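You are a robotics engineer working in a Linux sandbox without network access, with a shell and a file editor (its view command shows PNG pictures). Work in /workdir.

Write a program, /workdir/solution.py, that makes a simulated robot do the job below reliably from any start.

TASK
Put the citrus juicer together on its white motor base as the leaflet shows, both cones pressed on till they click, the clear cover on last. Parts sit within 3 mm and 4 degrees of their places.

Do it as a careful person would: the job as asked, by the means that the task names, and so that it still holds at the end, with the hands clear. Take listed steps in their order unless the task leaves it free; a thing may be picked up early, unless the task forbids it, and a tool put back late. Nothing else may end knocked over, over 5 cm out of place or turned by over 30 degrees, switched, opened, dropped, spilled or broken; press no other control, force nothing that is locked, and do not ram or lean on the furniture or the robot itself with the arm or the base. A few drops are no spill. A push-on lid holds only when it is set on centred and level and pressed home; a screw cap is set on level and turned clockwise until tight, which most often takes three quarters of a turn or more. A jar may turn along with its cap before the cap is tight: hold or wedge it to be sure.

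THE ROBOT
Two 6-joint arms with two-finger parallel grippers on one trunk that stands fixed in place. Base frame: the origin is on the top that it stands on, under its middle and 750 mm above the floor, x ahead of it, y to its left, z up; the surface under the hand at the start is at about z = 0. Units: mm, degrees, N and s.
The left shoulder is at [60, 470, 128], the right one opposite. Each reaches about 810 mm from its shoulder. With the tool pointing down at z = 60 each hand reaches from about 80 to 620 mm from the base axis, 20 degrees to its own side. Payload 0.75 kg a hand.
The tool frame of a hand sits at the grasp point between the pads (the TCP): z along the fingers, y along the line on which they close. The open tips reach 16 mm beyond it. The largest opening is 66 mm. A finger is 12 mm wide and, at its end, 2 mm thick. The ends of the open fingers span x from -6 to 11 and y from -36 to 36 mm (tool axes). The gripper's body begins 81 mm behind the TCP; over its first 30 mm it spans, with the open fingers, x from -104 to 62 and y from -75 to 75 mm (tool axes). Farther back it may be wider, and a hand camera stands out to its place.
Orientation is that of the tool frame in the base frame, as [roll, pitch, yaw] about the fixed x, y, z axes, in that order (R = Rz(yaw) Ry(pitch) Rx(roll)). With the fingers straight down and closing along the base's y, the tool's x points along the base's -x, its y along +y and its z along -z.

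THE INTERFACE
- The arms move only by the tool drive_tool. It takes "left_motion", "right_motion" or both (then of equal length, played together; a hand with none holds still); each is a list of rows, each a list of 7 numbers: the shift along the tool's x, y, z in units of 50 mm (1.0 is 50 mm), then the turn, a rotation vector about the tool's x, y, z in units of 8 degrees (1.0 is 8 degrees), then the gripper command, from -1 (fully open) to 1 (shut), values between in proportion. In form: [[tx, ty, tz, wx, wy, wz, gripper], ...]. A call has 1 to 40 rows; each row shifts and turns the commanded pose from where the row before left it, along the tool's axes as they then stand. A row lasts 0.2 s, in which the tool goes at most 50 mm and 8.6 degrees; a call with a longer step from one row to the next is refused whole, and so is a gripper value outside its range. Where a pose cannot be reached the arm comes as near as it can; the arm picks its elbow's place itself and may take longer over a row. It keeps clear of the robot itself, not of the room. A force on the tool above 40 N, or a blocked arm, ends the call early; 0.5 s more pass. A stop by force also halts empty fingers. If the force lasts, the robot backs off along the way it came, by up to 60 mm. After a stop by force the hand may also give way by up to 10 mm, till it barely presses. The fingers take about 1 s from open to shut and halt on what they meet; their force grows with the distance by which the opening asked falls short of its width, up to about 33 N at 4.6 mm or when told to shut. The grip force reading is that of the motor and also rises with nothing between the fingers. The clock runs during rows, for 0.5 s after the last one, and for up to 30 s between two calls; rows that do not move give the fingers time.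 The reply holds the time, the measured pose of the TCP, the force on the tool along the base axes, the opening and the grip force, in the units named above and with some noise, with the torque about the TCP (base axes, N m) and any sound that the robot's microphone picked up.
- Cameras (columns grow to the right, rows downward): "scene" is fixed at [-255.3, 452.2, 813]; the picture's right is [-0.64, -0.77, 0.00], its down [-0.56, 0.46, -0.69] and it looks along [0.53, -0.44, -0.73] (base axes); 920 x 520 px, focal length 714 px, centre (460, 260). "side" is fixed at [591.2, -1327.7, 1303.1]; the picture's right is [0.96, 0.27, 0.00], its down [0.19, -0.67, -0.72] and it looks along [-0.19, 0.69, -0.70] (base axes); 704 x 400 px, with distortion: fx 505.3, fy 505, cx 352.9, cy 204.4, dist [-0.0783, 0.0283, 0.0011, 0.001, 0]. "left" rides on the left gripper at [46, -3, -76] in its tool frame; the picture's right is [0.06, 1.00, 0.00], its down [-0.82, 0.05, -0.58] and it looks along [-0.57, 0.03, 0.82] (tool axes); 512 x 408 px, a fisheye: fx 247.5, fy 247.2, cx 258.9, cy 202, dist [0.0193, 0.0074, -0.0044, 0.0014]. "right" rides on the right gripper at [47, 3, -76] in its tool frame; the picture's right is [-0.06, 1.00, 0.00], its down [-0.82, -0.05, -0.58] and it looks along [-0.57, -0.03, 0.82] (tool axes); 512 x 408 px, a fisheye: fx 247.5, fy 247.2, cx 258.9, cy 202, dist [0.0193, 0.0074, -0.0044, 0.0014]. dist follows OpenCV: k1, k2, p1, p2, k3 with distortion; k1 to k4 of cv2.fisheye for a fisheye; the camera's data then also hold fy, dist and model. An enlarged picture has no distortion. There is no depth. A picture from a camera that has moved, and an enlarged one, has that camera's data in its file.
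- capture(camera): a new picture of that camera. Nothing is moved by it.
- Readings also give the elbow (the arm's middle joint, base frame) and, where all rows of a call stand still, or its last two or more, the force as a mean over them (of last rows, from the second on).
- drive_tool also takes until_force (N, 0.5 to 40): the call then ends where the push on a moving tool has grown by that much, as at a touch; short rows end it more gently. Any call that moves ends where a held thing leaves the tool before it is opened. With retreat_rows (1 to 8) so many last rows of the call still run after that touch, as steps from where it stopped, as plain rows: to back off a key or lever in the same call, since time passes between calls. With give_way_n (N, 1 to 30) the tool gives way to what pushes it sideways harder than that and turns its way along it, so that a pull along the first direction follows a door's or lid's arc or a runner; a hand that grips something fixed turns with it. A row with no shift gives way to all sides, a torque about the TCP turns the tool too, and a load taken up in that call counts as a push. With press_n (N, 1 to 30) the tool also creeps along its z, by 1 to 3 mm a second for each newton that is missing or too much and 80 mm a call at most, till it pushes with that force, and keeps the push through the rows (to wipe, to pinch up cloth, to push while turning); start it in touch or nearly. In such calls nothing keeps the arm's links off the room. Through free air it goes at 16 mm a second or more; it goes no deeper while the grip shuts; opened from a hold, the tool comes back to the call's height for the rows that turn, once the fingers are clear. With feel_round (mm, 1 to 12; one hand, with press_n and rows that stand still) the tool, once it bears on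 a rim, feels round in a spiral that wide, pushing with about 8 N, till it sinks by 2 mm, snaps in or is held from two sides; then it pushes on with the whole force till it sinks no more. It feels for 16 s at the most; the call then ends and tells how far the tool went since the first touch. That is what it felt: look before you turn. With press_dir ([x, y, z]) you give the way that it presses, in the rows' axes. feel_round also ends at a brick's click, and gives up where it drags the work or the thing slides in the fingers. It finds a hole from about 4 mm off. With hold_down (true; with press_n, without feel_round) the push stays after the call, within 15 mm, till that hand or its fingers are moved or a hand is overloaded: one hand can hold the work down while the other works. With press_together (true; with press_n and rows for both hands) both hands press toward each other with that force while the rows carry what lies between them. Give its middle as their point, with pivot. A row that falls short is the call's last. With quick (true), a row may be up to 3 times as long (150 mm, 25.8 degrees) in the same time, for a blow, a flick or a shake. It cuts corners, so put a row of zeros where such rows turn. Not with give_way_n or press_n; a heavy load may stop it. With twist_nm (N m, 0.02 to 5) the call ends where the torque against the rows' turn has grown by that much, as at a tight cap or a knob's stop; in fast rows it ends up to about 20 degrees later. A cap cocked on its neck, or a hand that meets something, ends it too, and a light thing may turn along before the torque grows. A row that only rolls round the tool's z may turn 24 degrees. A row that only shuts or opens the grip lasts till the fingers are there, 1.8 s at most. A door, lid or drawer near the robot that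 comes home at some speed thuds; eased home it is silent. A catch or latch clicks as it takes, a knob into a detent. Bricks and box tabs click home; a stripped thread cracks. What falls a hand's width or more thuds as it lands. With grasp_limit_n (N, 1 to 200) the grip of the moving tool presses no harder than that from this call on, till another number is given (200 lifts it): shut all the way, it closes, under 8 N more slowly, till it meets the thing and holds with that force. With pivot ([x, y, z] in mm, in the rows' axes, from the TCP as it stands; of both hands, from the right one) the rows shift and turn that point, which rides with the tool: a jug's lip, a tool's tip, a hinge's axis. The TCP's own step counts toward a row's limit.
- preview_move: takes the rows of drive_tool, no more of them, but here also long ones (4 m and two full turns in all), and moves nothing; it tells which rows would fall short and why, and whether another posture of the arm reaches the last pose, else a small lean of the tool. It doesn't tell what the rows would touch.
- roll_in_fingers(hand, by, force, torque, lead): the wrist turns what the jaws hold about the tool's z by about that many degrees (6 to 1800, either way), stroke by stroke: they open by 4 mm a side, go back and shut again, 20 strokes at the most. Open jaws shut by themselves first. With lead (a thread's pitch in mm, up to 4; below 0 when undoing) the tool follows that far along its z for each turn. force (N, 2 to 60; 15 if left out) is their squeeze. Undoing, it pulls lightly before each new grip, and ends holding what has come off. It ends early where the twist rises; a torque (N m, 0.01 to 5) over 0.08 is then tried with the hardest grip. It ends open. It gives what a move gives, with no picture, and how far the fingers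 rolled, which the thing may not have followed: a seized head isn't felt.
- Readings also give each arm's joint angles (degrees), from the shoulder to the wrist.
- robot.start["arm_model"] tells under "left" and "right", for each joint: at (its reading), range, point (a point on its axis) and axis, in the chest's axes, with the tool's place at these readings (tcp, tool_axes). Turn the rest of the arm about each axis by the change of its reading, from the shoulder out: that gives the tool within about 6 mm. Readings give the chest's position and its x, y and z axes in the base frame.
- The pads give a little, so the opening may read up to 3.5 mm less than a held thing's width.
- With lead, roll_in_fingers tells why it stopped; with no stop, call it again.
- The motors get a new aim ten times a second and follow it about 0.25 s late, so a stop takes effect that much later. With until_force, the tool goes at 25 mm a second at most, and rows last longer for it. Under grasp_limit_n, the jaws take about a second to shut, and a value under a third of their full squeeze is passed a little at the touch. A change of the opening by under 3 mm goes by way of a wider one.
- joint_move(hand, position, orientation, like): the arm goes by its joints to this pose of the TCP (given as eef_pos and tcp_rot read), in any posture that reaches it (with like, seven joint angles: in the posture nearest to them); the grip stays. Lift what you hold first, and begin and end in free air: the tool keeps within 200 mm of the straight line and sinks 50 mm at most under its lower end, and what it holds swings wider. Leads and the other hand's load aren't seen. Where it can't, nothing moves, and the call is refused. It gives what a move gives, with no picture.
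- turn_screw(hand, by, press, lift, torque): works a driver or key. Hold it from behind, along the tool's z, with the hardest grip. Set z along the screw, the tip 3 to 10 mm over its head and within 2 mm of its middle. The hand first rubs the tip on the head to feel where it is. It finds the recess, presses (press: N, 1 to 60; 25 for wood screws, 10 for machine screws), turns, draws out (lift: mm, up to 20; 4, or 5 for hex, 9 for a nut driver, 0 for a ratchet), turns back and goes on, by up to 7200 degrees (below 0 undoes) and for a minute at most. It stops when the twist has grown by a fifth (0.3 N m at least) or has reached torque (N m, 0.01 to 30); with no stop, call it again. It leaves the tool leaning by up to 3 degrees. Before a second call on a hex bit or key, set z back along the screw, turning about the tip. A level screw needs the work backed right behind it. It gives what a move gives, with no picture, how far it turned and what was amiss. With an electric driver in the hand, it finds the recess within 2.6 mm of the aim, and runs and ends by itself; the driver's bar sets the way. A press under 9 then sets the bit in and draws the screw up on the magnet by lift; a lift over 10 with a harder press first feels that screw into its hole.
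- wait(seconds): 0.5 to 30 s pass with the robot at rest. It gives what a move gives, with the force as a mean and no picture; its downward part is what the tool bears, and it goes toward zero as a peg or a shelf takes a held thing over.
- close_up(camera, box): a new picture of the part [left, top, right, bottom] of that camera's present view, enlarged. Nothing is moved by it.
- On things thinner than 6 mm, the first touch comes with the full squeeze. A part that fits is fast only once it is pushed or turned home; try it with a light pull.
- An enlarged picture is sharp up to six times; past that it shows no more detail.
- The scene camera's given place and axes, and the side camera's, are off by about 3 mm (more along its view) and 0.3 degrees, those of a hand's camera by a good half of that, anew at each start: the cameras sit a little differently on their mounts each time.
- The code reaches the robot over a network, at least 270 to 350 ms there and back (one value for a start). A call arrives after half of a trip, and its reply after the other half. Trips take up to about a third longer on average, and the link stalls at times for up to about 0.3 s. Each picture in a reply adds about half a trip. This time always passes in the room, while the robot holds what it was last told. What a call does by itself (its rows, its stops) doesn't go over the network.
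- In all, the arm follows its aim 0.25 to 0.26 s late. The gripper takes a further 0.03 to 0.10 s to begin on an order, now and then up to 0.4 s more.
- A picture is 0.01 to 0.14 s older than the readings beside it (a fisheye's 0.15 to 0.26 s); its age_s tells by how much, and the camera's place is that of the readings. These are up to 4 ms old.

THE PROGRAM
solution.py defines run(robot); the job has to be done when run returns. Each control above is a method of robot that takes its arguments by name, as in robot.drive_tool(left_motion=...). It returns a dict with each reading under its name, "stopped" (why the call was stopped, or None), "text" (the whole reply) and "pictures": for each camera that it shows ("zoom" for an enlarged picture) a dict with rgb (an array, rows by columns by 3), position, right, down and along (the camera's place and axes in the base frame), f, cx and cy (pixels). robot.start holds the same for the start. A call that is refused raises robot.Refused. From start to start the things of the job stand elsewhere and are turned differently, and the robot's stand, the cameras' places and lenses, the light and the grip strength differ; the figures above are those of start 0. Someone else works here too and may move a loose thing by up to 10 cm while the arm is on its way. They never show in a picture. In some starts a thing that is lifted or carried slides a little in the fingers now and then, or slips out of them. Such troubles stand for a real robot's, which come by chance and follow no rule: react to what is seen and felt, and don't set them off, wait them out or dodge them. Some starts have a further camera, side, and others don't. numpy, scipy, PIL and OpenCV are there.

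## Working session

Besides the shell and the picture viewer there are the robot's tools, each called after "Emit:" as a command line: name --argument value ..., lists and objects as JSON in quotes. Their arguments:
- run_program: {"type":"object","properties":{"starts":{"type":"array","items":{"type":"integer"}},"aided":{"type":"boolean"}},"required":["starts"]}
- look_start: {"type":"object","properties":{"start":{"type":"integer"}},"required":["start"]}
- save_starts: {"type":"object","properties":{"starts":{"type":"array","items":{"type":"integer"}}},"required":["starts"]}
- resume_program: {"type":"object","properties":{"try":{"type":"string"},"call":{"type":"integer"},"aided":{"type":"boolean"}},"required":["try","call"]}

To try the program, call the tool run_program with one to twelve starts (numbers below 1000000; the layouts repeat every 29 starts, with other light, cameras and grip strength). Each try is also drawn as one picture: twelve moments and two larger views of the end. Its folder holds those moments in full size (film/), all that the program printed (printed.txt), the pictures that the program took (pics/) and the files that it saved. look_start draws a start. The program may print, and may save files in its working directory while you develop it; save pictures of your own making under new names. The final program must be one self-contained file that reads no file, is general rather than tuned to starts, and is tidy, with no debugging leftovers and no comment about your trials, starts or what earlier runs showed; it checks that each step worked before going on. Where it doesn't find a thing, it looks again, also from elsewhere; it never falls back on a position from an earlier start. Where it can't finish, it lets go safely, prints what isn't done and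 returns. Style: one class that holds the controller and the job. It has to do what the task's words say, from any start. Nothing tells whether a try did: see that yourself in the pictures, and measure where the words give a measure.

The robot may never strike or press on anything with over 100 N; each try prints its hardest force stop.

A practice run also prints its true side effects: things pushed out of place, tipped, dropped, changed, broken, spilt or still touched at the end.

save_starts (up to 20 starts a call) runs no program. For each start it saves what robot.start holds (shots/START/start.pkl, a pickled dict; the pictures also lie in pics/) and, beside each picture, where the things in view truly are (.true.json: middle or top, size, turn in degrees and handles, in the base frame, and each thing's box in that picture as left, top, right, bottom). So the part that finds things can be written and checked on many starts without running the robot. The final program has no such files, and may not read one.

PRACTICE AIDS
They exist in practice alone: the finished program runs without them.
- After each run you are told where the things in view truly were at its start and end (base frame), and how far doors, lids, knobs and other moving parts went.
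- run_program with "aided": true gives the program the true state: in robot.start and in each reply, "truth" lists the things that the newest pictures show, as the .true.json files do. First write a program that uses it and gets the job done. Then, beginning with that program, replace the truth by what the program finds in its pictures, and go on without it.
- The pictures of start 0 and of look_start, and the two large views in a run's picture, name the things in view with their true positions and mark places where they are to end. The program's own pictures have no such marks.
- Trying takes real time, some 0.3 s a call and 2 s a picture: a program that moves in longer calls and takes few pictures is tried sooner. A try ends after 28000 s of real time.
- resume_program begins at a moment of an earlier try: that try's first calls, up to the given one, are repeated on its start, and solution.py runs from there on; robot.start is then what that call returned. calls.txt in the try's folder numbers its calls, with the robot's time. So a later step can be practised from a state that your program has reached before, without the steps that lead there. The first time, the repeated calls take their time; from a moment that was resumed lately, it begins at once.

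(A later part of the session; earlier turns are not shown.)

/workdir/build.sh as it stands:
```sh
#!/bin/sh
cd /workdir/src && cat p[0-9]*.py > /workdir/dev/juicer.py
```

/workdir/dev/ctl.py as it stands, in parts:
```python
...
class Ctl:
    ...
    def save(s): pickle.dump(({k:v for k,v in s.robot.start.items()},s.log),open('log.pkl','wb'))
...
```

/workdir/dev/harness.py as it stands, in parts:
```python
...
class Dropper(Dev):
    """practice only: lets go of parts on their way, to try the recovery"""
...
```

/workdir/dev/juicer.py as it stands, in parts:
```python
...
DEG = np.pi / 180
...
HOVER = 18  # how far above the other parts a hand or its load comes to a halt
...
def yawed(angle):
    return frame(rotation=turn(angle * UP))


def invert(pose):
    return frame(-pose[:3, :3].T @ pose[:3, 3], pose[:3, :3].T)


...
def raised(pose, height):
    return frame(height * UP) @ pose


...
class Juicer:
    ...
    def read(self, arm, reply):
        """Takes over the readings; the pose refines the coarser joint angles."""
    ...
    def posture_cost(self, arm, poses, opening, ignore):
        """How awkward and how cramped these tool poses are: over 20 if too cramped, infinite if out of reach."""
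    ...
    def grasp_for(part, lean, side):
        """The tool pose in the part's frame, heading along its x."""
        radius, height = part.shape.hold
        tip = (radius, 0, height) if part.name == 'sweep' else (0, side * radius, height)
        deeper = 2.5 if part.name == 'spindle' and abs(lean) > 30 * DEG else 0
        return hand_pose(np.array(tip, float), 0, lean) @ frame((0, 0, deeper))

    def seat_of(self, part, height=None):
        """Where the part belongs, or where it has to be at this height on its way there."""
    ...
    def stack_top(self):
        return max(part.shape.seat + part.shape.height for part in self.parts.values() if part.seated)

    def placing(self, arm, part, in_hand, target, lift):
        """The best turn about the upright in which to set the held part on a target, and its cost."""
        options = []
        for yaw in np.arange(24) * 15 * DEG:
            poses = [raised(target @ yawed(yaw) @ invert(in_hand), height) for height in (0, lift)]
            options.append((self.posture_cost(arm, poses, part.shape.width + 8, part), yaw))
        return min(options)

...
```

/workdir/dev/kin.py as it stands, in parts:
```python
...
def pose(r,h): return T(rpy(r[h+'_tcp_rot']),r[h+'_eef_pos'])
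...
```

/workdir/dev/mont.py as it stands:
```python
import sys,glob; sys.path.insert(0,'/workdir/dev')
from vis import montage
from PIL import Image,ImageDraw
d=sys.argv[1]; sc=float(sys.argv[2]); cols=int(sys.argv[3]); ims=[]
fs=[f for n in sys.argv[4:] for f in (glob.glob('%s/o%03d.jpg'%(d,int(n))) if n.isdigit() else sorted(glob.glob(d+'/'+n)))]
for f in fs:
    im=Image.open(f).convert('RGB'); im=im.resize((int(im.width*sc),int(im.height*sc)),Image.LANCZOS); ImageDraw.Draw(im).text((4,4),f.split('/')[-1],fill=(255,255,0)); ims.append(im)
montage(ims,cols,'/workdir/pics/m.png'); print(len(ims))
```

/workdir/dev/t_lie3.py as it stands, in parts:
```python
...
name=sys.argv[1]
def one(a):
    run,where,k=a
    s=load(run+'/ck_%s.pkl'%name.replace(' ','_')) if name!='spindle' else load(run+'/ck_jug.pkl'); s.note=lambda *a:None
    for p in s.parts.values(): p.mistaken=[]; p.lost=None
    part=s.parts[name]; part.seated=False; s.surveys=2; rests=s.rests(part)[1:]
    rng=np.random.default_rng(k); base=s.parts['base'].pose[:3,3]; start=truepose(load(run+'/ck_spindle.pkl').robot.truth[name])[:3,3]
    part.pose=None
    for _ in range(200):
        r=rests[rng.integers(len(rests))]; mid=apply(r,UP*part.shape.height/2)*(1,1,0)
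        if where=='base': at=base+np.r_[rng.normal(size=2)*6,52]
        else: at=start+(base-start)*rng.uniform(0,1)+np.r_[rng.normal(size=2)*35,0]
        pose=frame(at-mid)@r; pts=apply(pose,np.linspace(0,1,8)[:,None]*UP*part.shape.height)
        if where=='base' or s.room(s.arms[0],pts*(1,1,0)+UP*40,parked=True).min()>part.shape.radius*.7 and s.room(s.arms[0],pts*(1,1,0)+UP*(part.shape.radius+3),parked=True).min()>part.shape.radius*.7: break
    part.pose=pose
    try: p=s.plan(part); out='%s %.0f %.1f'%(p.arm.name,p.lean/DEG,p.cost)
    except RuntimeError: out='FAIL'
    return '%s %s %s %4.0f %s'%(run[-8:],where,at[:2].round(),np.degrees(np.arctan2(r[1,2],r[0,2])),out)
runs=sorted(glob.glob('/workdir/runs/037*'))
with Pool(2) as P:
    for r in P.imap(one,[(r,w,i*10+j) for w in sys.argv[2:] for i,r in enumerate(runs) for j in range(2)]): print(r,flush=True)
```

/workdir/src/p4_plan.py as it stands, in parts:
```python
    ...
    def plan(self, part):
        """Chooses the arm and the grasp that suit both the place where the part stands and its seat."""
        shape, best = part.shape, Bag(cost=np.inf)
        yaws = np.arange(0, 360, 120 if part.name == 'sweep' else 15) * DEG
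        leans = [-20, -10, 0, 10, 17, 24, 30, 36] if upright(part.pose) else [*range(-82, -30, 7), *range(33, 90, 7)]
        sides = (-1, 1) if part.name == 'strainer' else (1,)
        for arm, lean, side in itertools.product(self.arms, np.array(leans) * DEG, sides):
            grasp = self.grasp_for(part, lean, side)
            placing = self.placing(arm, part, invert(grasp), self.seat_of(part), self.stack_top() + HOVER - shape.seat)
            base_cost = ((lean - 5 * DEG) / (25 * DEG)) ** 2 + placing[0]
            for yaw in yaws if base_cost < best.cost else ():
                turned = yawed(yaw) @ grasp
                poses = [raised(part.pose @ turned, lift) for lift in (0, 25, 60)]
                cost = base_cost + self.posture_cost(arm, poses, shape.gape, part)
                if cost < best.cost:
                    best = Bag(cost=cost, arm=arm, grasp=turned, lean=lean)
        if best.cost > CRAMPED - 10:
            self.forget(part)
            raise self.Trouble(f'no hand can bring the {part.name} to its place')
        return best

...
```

```bash
cd /workdir && python3 dev/mont.py runs/038_start110/pics .6 5 053_right.png 058_zoom.png 092_right.png 095_zoom.png 105_right.png; sed -n 52,66p runs/038_start110/calls.txt | tr '\n' ';'; echo; sed -n '/^\[9[0-9] /,/^\[16[0-9] /p' runs/037_start101/log.txt | grep -E "gauge|!!|TROUBLE|identify jug|plan|gate" | cut -c1-200
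```

```text
5
52 120.2 s capture;53 122.6 s drive_tool;54 123.9 s wait;55 124.2 s capture;56 126.6 s drive_tool;57 127.8 s wait;58 128.1 s capture;59 131.9 s drive_tool;60 133.7 s drive_tool;61 137.8 s drive_tool;62 139.0 s wait;63 139.3 s capture;64 141.7 s drive_tool;65 143.0 s wait;66 143.2 s capture;
```

View /workdir/pics/m.png

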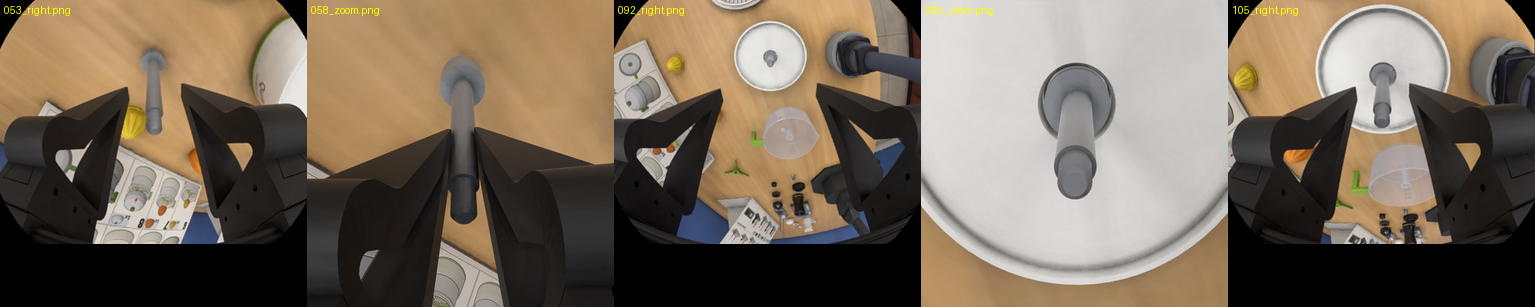

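```bash
cd /workdir && grep -E "gauge|!!|TROUBLE|identify jug|plan|gate" runs/037_start101/log.txt | awk -F'[[ ]' '$2>100 && $2<200' | cut -c1-210; grep -l "left the tool\|not between" runs/0[12]*/log.txt runs/03*/log.txt | tr '\n' ' '
```

```text
[132 273s] !! drive_tool stopped in row 8 (left hand): the held thing left the tool; the commanded pose is now the measured one ['stopped in row 8 (left hand): the held thing left the tool; the commanded pose i
[133 274s] TROUBLE the left arm was stopped (stopped in row 8 (left hand): the held thing left the tool; the commanded pose is now the measured one)
[157 320s] identify jug (array([271.3, 205.6,  -0. ]), 'err [ 2.1  1.6 -0. ] tilt 0.0/0 yaw 0')
[157 320s] plan jug left lean 0 cost 0.0 q [ 51.4   7.7 117.5   0.2  55.6  -1.3] 2.2s
[176 361s]   gauge jug True share 0.80 n 137 change(tool) [-0.4 -0.3 -0.4  0.1 -0.   0. ] opening 17.7 err [2.5 1.1 0.5] tilt 0.3/0 yaw 0
[179 371s]   gauge jug True share 0.77 n 131 change(tool) [ 0.   0.  -0.  -0.   0.1 -0. ] opening 17.7 err [3.7 0.8 3.5] tilt 0.2/0 yaw 1
[187 385s]   gate 135 calls 6 [188.9  -2.  130.4]
[195 396s]   gate 122 calls 8 [189.5  -0.6 115.1]
runs/019_start43/log.txt runs/020_start40/log.txt runs/020_start48/log.txt runs/027_start52/log.txt runs/027_start53/log.txt runs/027_start54/log.txt runs/027_start55/log.txt runs/037_start101/log.txt 
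```

```bash
cd /workdir && for r in 019_start43 020_start40 020_start48; do echo == $r; grep -E -B4 -m1 "left the tool|not between" runs/$r/log.txt | cut -c1-170; done; sed -n '/^\[12[0-9] /,/^\[134 /p' runs/037_start101/log.txt | cut -c1-160 | tail -8; for r in 034_start72 035_start86 038_start108 038_start118; do echo $r; cat runs/$r/printed.txt | cut -c1-150; done
```

```text
== 019_start43
[147 290s]     nudge [  0.1   0.2 -10. ] -> [-0.4 -0.4  1.  -0.4 -0.1 -0.3] way [ 0.   1.   0.3 -1.  -1.   1. ] bias [ 1 -5  2  0  1  1]
[148 292s]     nudge [-0.4 -0.4 -2.9] -> [-0.8  0.2 -1.4 -0.   0.3 -0.3] way [ 0.   0.7  1.  -0.  -1.   0. ] bias [ 1 -5  4  0 -1  0]
[149 293s]     nudge [-0.8  0.2 -1.4] -> [ 0.8  0.   0.9 -0.1  0.  -0.3] way [ 0.   1.   0.3 -0.   1.   0. ] bias [ 1 -5  3  0  1  0]
[152 298s]   gauge sweep True share 0.94 n 176 change(tool) [-0.1  0.6  1.4 -0.1 -1.2 -0.2] opening 2.1 err [ 1.9  0.9 -1.1] tilt 1.0/0
[153 302s] !! drive_tool stopped in row 13 (left hand): the held thing left the tool; the commanded pose is now the measured one ['stopped in row 13 (left hand): the held
== 020_start40
[27 74s]     nudge [  0.6  -2.  -10. ] -> [ 0.6 -0.1 -0.7  0.1  1.3 -0.2] way [-0.  -0.7  1.   1.  -1.  -0. ] bias [ 1  1  2  1 -2  1]
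[28 76s]     nudge [  0.6  -0.1 -10. ] -> [ 0.4  1.   2.   0.7 -0.1 -0.2] way [-0.  1.  1.  1. -1. -0.] bias [ 1 -1  1  0 -1  2]
[29 78s]     nudge [  0.4   1.  -10. ] -> [ 0.8 -0.9  0.7  0.2 -0.2 -0.1] way [-0.  1.  1. -1. -1. -0.] bias [ 0 -2  1  2 -1  0]
[30 80s]     nudge [ 0.8 -0.9 -8. ] -> [ 0.1  0.   0.4  0.5  0.1 -0.3] way [-0.  1.  1.  1. -1. -0.] bias [ 1 -3  1  1 -1  1]
[31 82s] TROUBLE the spindle is not between the fingers
== 020_start48
[270 516s]   press 20 [-2.   4.8 -4.4] False
[271 516s]   gauge large cone False share 0.33 n 28 change(tool) [0. 0. 0. 0. 0. 0.] opening 55.6 err [1.6 1.1 4.1] tilt 2.2/22
[273 521s]   press 8 [ 0.1  0.  -0.6] False
[275 525s]   press 14 [-0.1  2.1 -1.3] False
[276 528s] !! drive_tool stopped in row 7 (left hand): the held thing left the tool; the commanded pose is now the measured one ['stopped in row 7 (left hand): the held t
[460 870s]   r measure cover share 0.95 n 140 seen 0.9 surp 0.2 OK shift [-0.1  0.  -0.1 -0.   0.   0.1] err [ 3.4  0.2 -0.3] tilt 0.1/0
[463 875s]   r measure base share 0.84 n 147 seen 1.0 surp 0.7 OK shift [ 0.2 -0.2  0.3  0.1 -0.   0.1] err [3.2 0.2 0. ] tilt 0.0/0
[463 875s]   r measure jug share 0.12 n 4 seen 1.0 surp 0.4 NO shift [-0.4 -0.2 -0.   0.  -0.1 -0. ] err [ 3.3 -0.2  0.2] tilt 0.2/0 yaw -1
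[463 875s]   r measure strainer share 0.83 n 292 seen 1.0 surp 1.4 OK shift [-0.3 -0.3 -0.7  0.1 -0.1  0.1] err [3.6 0.3 0.3] tilt 0.1/0
[463 875s]   r measure sweep share 0.71 n 17 seen 1.0 surp 0.6 OK shift [-0.4 -0.3 -0.2  0.  -0.  -0. ] err [ 4.   0.2 -0.1] tilt 0.2/0 yaw 0
[463 875s]   r measure large cone share 0.80 n 70 seen 1.0 surp 0.6 OK shift [-0.1 -0.  -0.3  0.2 -0.1  0.2] err [ 3.  -0.2  0. ] tilt 0.1/0
[463 875s]   r measure cover share 0.79 n 141 seen 1.0 surp 1.2 OK shift [ 0.2  0.7 -0.5  0.1 -0.1 -0.9] err [ 3.5  0.4 -0.1] tilt 0.0/0
[463 875s] DONE cover est [  0.2   0.1 115.9] true [  0.   0. 116.] 0
034_start72
Setback with the jug: the left arm was stopped (stopped in row 1 (left hand): the held thing left the tool; the commanded pose is now the measured one
035_start86
Setback with the strainer: the right arm was stopped (stopped in row 24 (right hand): the held thing left the tool; the commanded pose is now the meas
Setback with the cover: the cover is no longer where it stood.
038_start108
Setback with the jug: the jug is not between the fingers.
038_start118
Setback with the strainer: the right arm was stopped (stopped in row 8 (right hand): the held thing left the tool; the commanded pose is now the measu
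```

```bash
cd /workdir && python3 - <<'E'
s=open('dev/t_lie3.py').read()
s=s.replace("except RuntimeError: out='FAIL'","""except RuntimeError:
        part.pose=pose; out='FAIL'
        for arm in s.arms:
            out+='\\n   '+arm.name[0]
            for lean in (-103,-96,-89,-82,-75,-68,-61,-47,47,61,68,75,82,89,96,103):
                g=s.grasp_for(part,lean*DEG,1)
                pl=s.placing(arm,part,invert(g),s.seat_of(part),s.stack_top()+HOVER-part.shape.seat)[0]
                pk=min(s.posture_cost(arm,[raised(pose@yawed(y*DEG)@g,l) for l in (0,25,60)],part.shape.gape,part) for y in range(0,360,15))
                out+=' %d:%s/%s'%(lean,*['-' if c==np.inf else '%d'%min(c,999) for c in (pk,pl)])""")
open('dev/t_lie4.py','w').write(s)
E
python3 dev/t_lie4.py spindle table | grep -A2 FAIL | grep -v "^--" | cut -c1-200
```

```text
start100 table [302. -36.]  108 FAIL
   l -103:796/999 -96:642/485 -89:632/414 -82:618/186 -75:624/4 -68:670/3 -61:717/1 -47:829/0 47:999/1 61:914/1 68:749/1 75:704/2 82:659/2 89:635/6 96:642/29 103:999/168
   r -103:653/999 -96:643/441 -89:633/352 -82:621/144 -75:705/1 -68:726/1 -61:938/0 -47:999/0 47:999/1 61:999/1 68:826/1 75:764/2 82:684/2 89:632/3 96:644/4 103:633/146
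start102 table [386. -14.]  -12 FAIL
   l -103:2/999 -96:109/442 -89:75/352 -82:347/145 -75:322/1 -68:999/1 -61:-/1 -47:-/1 47:-/0 61:-/1 68:999/1 75:999/2 82:863/2 89:155/3 96:128/5 103:2/147
   r -103:0/999 -96:1/441 -89:3/351 -82:59/144 -75:65/1 -68:72/1 -61:100/0 -47:999/0 47:999/1 61:999/1 68:999/1 75:642/2 82:177/2 89:72/2 96:1/4 103:0/146
start105 table [321.  -2.]  -84 FAIL
   l -103:473/999 -96:590/442 -89:647/352 -82:782/145 -75:999/3 -68:-/2 -61:-/0 -47:-/0 47:-/1 61:-/1 68:-/1 75:999/2 82:999/2 89:772/3 96:590/5 103:474/166
   r -103:644/999 -96:589/442 -89:455/352 -82:485/145 -75:498/1 -68:471/1 -61:497/0 -47:587/0 47:669/1 61:525/1 68:485/1 75:483/2 82:464/2 89:473/2 96:589/4 103:645/146
start105 table [325. -42.] -144 FAIL
   l -103:287/999 -96:529/442 -89:573/352 -82:599/145 -75:605/3 -68:751/2 -61:818/0 -47:869/0 47:999/1 61:833/1 68:768/1 75:703/2 82:577/2 89:592/3 96:568/5 103:407/166
   r -103:211/999 -96:199/442 -89:212/352 -82:238/145 -75:284/1 -68:352/1 -61:405/0 -47:669/0 47:952/1 61:586/1 68:332/1 75:306/2 82:281/2 89:256/2 96:232/4 103:178/146
start106 table [414. -83.]   60 FAIL
   l -103:214/999 -96:200/443 -89:192/353 -82:225/145 -75:66/3 -68:91/1 -61:197/1 -47:817/1 47:999/1 61:874/1 68:445/2 75:224/2 82:223/2 89:211/3 96:200/5 103:195/148
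   r -103:3/999 -96:4/483 -89:26/372 -82:983/145 -75:-/2 -68:-/1 -61:-/0 -47:-/0 47:-/1 61:-/1 68:-/1 75:-/2 82:224/2 89:72/3 96:22/5 103:0/167
_start95 table [301. -62.]    0 FAIL
   l -103:753/999 -96:769/442 -89:693/352 -82:719/145 -75:627/1 -68:910/1 -61:861/1 -47:999/0 47:999/1 61:854/1 68:844/1 75:854/2 82:598/2 89:692/3 96:728/4 103:753/146
   r -103:474/999 -96:441/442 -89:394/352 -82:407/145 -75:380/1 -68:392/1 -61:377/1 -47:407/0 47:721/1 61:353/1 68:368/1 75:342/2 82:357/2 89:391/3 96:399/4 103:413/147
_start95 table [370. -49.]   84 FAIL
   l -103:472/999 -96:209/442 -89:232/352 -82:104/145 -75:107/1 -68:130/1 -61:136/1 -47:266/0 47:721/1 61:314/1 68:169/1 75:105/2 82:125/2 89:107/3 96:330/4 103:476/146
   r -103:45/999 -96:65/442 -89:65/352 -82:107/145 -75:387/1 -68:933/1 -61:-/1 -47:-/0 47:-/1 61:-/1 68:999/1 75:894/2 82:357/2 89:104/3 96:64/4 103:44/147
_start97 table [362. -16.]   84 FAIL
   l -103:793/999 -96:645/442 -89:664/352 -82:618/145 -75:624/1 -68:650/1 -61:696/1 -47:826/0 47:999/1 61:673/1 68:648/1 75:643/2 82:658/2 89:685/3 96:645/4 103:775/147
   r -103:654/999 -96:645/442 -89:667/352 -82:801/145 -75:999/1 -68:-/1 -61:-/1 -47:-/0 47:-/1 61:-/1 68:-/1 75:999/2 82:999/2 89:772/3 96:644/4 103:644/147
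_start98 table [357.  38.]  -84 FAIL
   l -103:74/999 -96:85/442 -89:105/352 -82:108/145 -75:348/1 -68:913/1 -61:-/1 -47:-/0 47:-/1 61:-/1 68:999/1 75:814/2 82:337/2 89:104/3 96:89/4 103:73/147
   r -103:315/999 -96:288/442 -89:104/352 -82:104/145 -75:64/1 -68:70/1 -61:76/1 -47:106/0 47:381/1 61:74/1 68:69/1 75:63/2 82:60/2 89:105/3 96:329/4 103:316/147
_start99 table [310.  -6.]   84 FAIL
   l -103:84/999 -96:84/562 -89:84/412 -82:78/247 -75:104/105 -68:144/24 -61:184/1 -47:366/0 47:969/1 61:376/1 68:190/1 75:105/2 82:78/3 89:65/27 96:65/67 103:65/167
   r -103:85/999 -96:85/441 -89:85/351 -82:81/144 -75:999/1 -68:-/0 -61:-/0 -47:-/0 47:-/1 61:-/1 68:-/1 75:317/1 82:78/2 89:64/2 96:64/4 103:64/146
```

```bash
cd /workdir && for r in 035_start86 038_start108 038_start118 034_start72; do echo $r; ls runs/$r/pics | grep png | sed 's/.png//' | awk -F_ '$1>60 && $1<260' | tr '\n' ' '; echo; done
```

```text
035_start86
078_zoom 082_zoom 084_right 108_zoom 114_right 116_zoom 121_left 125_left 134_left 138_left 142_left 144_left 165_left 171_left 173_left 178_right 182_zoom 188_right 192_right 202_left 205_left 208_left 214_right 217_right 220_right 225_right 228_zoom 235_right 241_right 244_right 246_right 
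038_start108
061_zoom 065_zoom 067_right 079_zoom 085_right 087_zoom 092_left 096_left 105_left 116_left 119_left 123_left 127_right 131_right 134_right 139_left 142_left 152_left 158_left 161_left 164_left 191_left 196_left 199_left 203_right 207_zoom 213_right 221_right 224_right 226_right 
038_start118
064_zoom 066_right 078_zoom 084_right 087_zoom 092_left 095_left 106_left 111_left 115_left 118_left 154_left 160_left 162_left 167_right 170_zoom 177_right 187_left 190_left 194_left 199_right 203_right 206_right 211_right 214_zoom 220_right 225_right 228_right 230_right 
034_start72
061_zoom 066_zoom 068_right 090_zoom 096_right 099_zoom 104_left 107_left 116_left 139_left 149_left 152_left 156_left 160_right 164_right 167_right 172_left 175_left 184_left 190_left 194_left 196_left 234_left 240_left 242_left 247_right 250_zoom 256_right 
```

```bash
cd /workdir && python3 - <<'E'
from PIL import Image,ImageDraw
rows=[('035_start86',['188_right','192_right','214_right','225_right']),('038_start108',['105_left','116_left','139_left','142_left']),('038_start118',['167_right','177_right','211_right','214_zoom']),('034_start72',['116_left','139_left','172_left','175_left'])]
m=Image.new('RGB',(4*320,4*255))
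for j,(r,fs) in enumerate(rows):
    for i,f in enumerate(fs):
        im=Image.open(f'runs/{r}/pics/{f}.png').convert('RGB').resize((320,255)); ImageDraw.Draw(im).text((4,4),r+' '+f,fill=(255,0,0)); m.paste(im,(320*i,255*j))
m.save('pics/m.png')
E
```

```text
(no output)
```

View /workdir/pics/m.png

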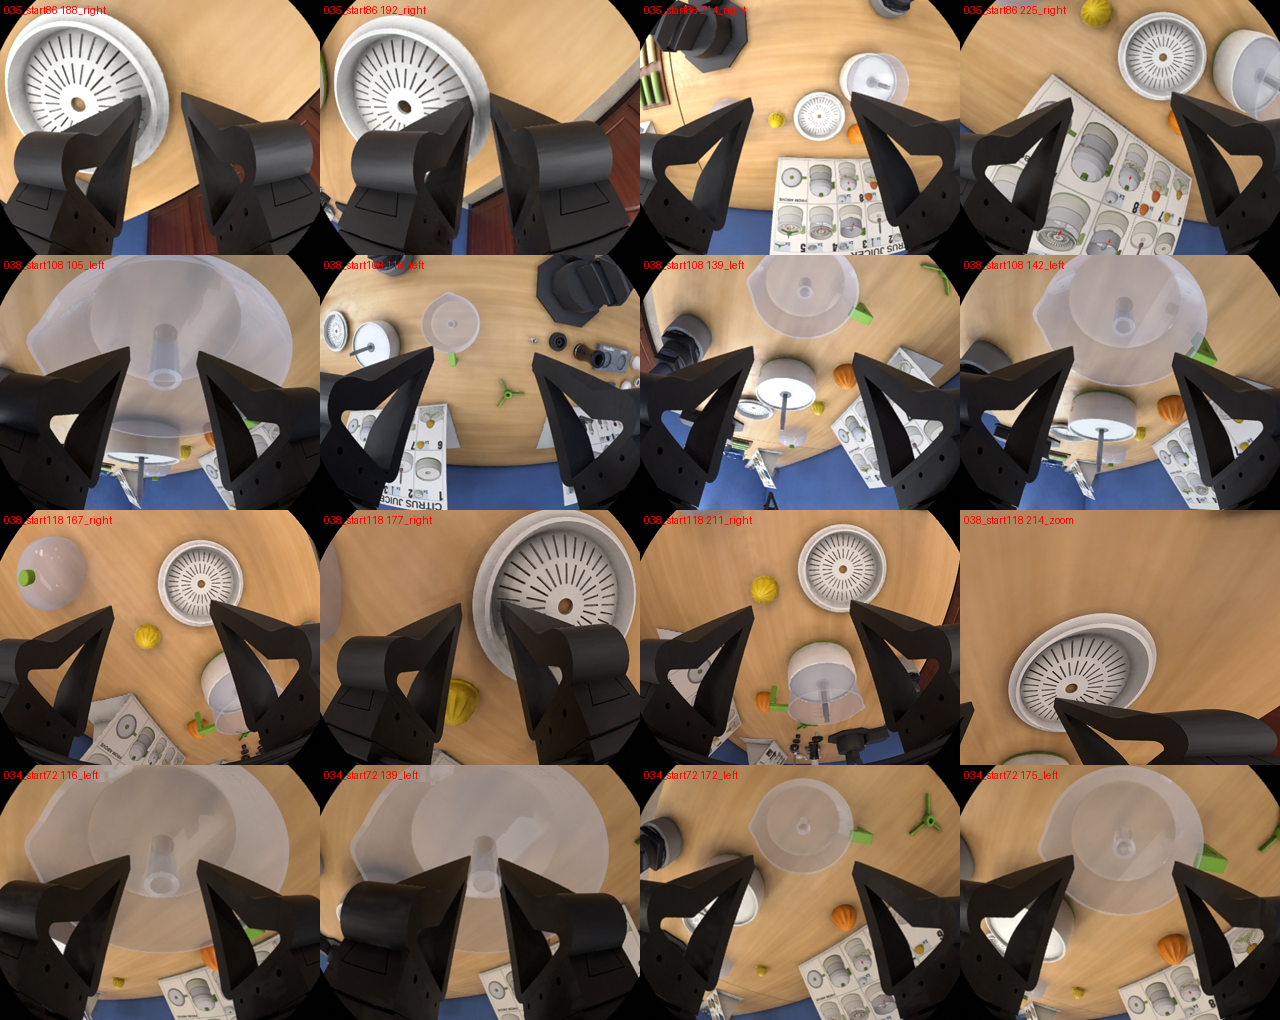

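```bash
cd /workdir && cat dev/sol_dropper.py; sed -n 1,200p runs/037_start101/log.txt | grep -m3 "checkpoint"
```

```text
import sys,os; sys.path.insert(0,'/workdir/dev')
from harness import *
def run(robot):
    s=Dropper(robot); s.verbose=2
    k=int(os.getcwd().split('start')[-1].split('/')[0])
    s.drops,s.until=[({'spindle':(.1,30)},'spindle'),({'spindle':(.35,25)},'spindle'),({'spindle':(.2,-25)},'spindle'),({'spindle':(.7,0)},'spindle')][k%4]
    print(s.drops); s.run()
[2 2s] checkpoint spindle
[72 154s] checkpoint jug
[79 175s] checkpoint trouble79
```

```bash
cd /workdir && sed -i 's/\*range(33, 90, 7)\]/*range(33, 97, 7)]/' src/p4_plan.py && ./build.sh && cat > dev/sol_dropper.py <<'E'
import sys,os; sys.path.insert(0,'/workdir/dev')
from harness import *
def run(robot):
    s=Dropper(robot); s.verbose=2
    k=int(os.getcwd().split('start')[-1].split('/')[0])
    top=lambda f:{n:(f,0) for n in ('sweep','small cone','large cone','cover')}
    s.drops,s.until=[({'jug':(.999,0)},'jug'),({'strainer':(.999,0)},'strainer'),({'jug':(.85,0)},'jug'),({'strainer':(.85,0)},'strainer'),
      (top(.999),'cover'),(top(.85),'cover'),({'spindle':(.88,0)},'spindle'),({'jug':(.93,0),'strainer':(.93,0)},'strainer')][k%8]
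    print(s.drops); s.run()
E
cp dev/sol_dropper.py solution.py
```

```text
(no output)
```

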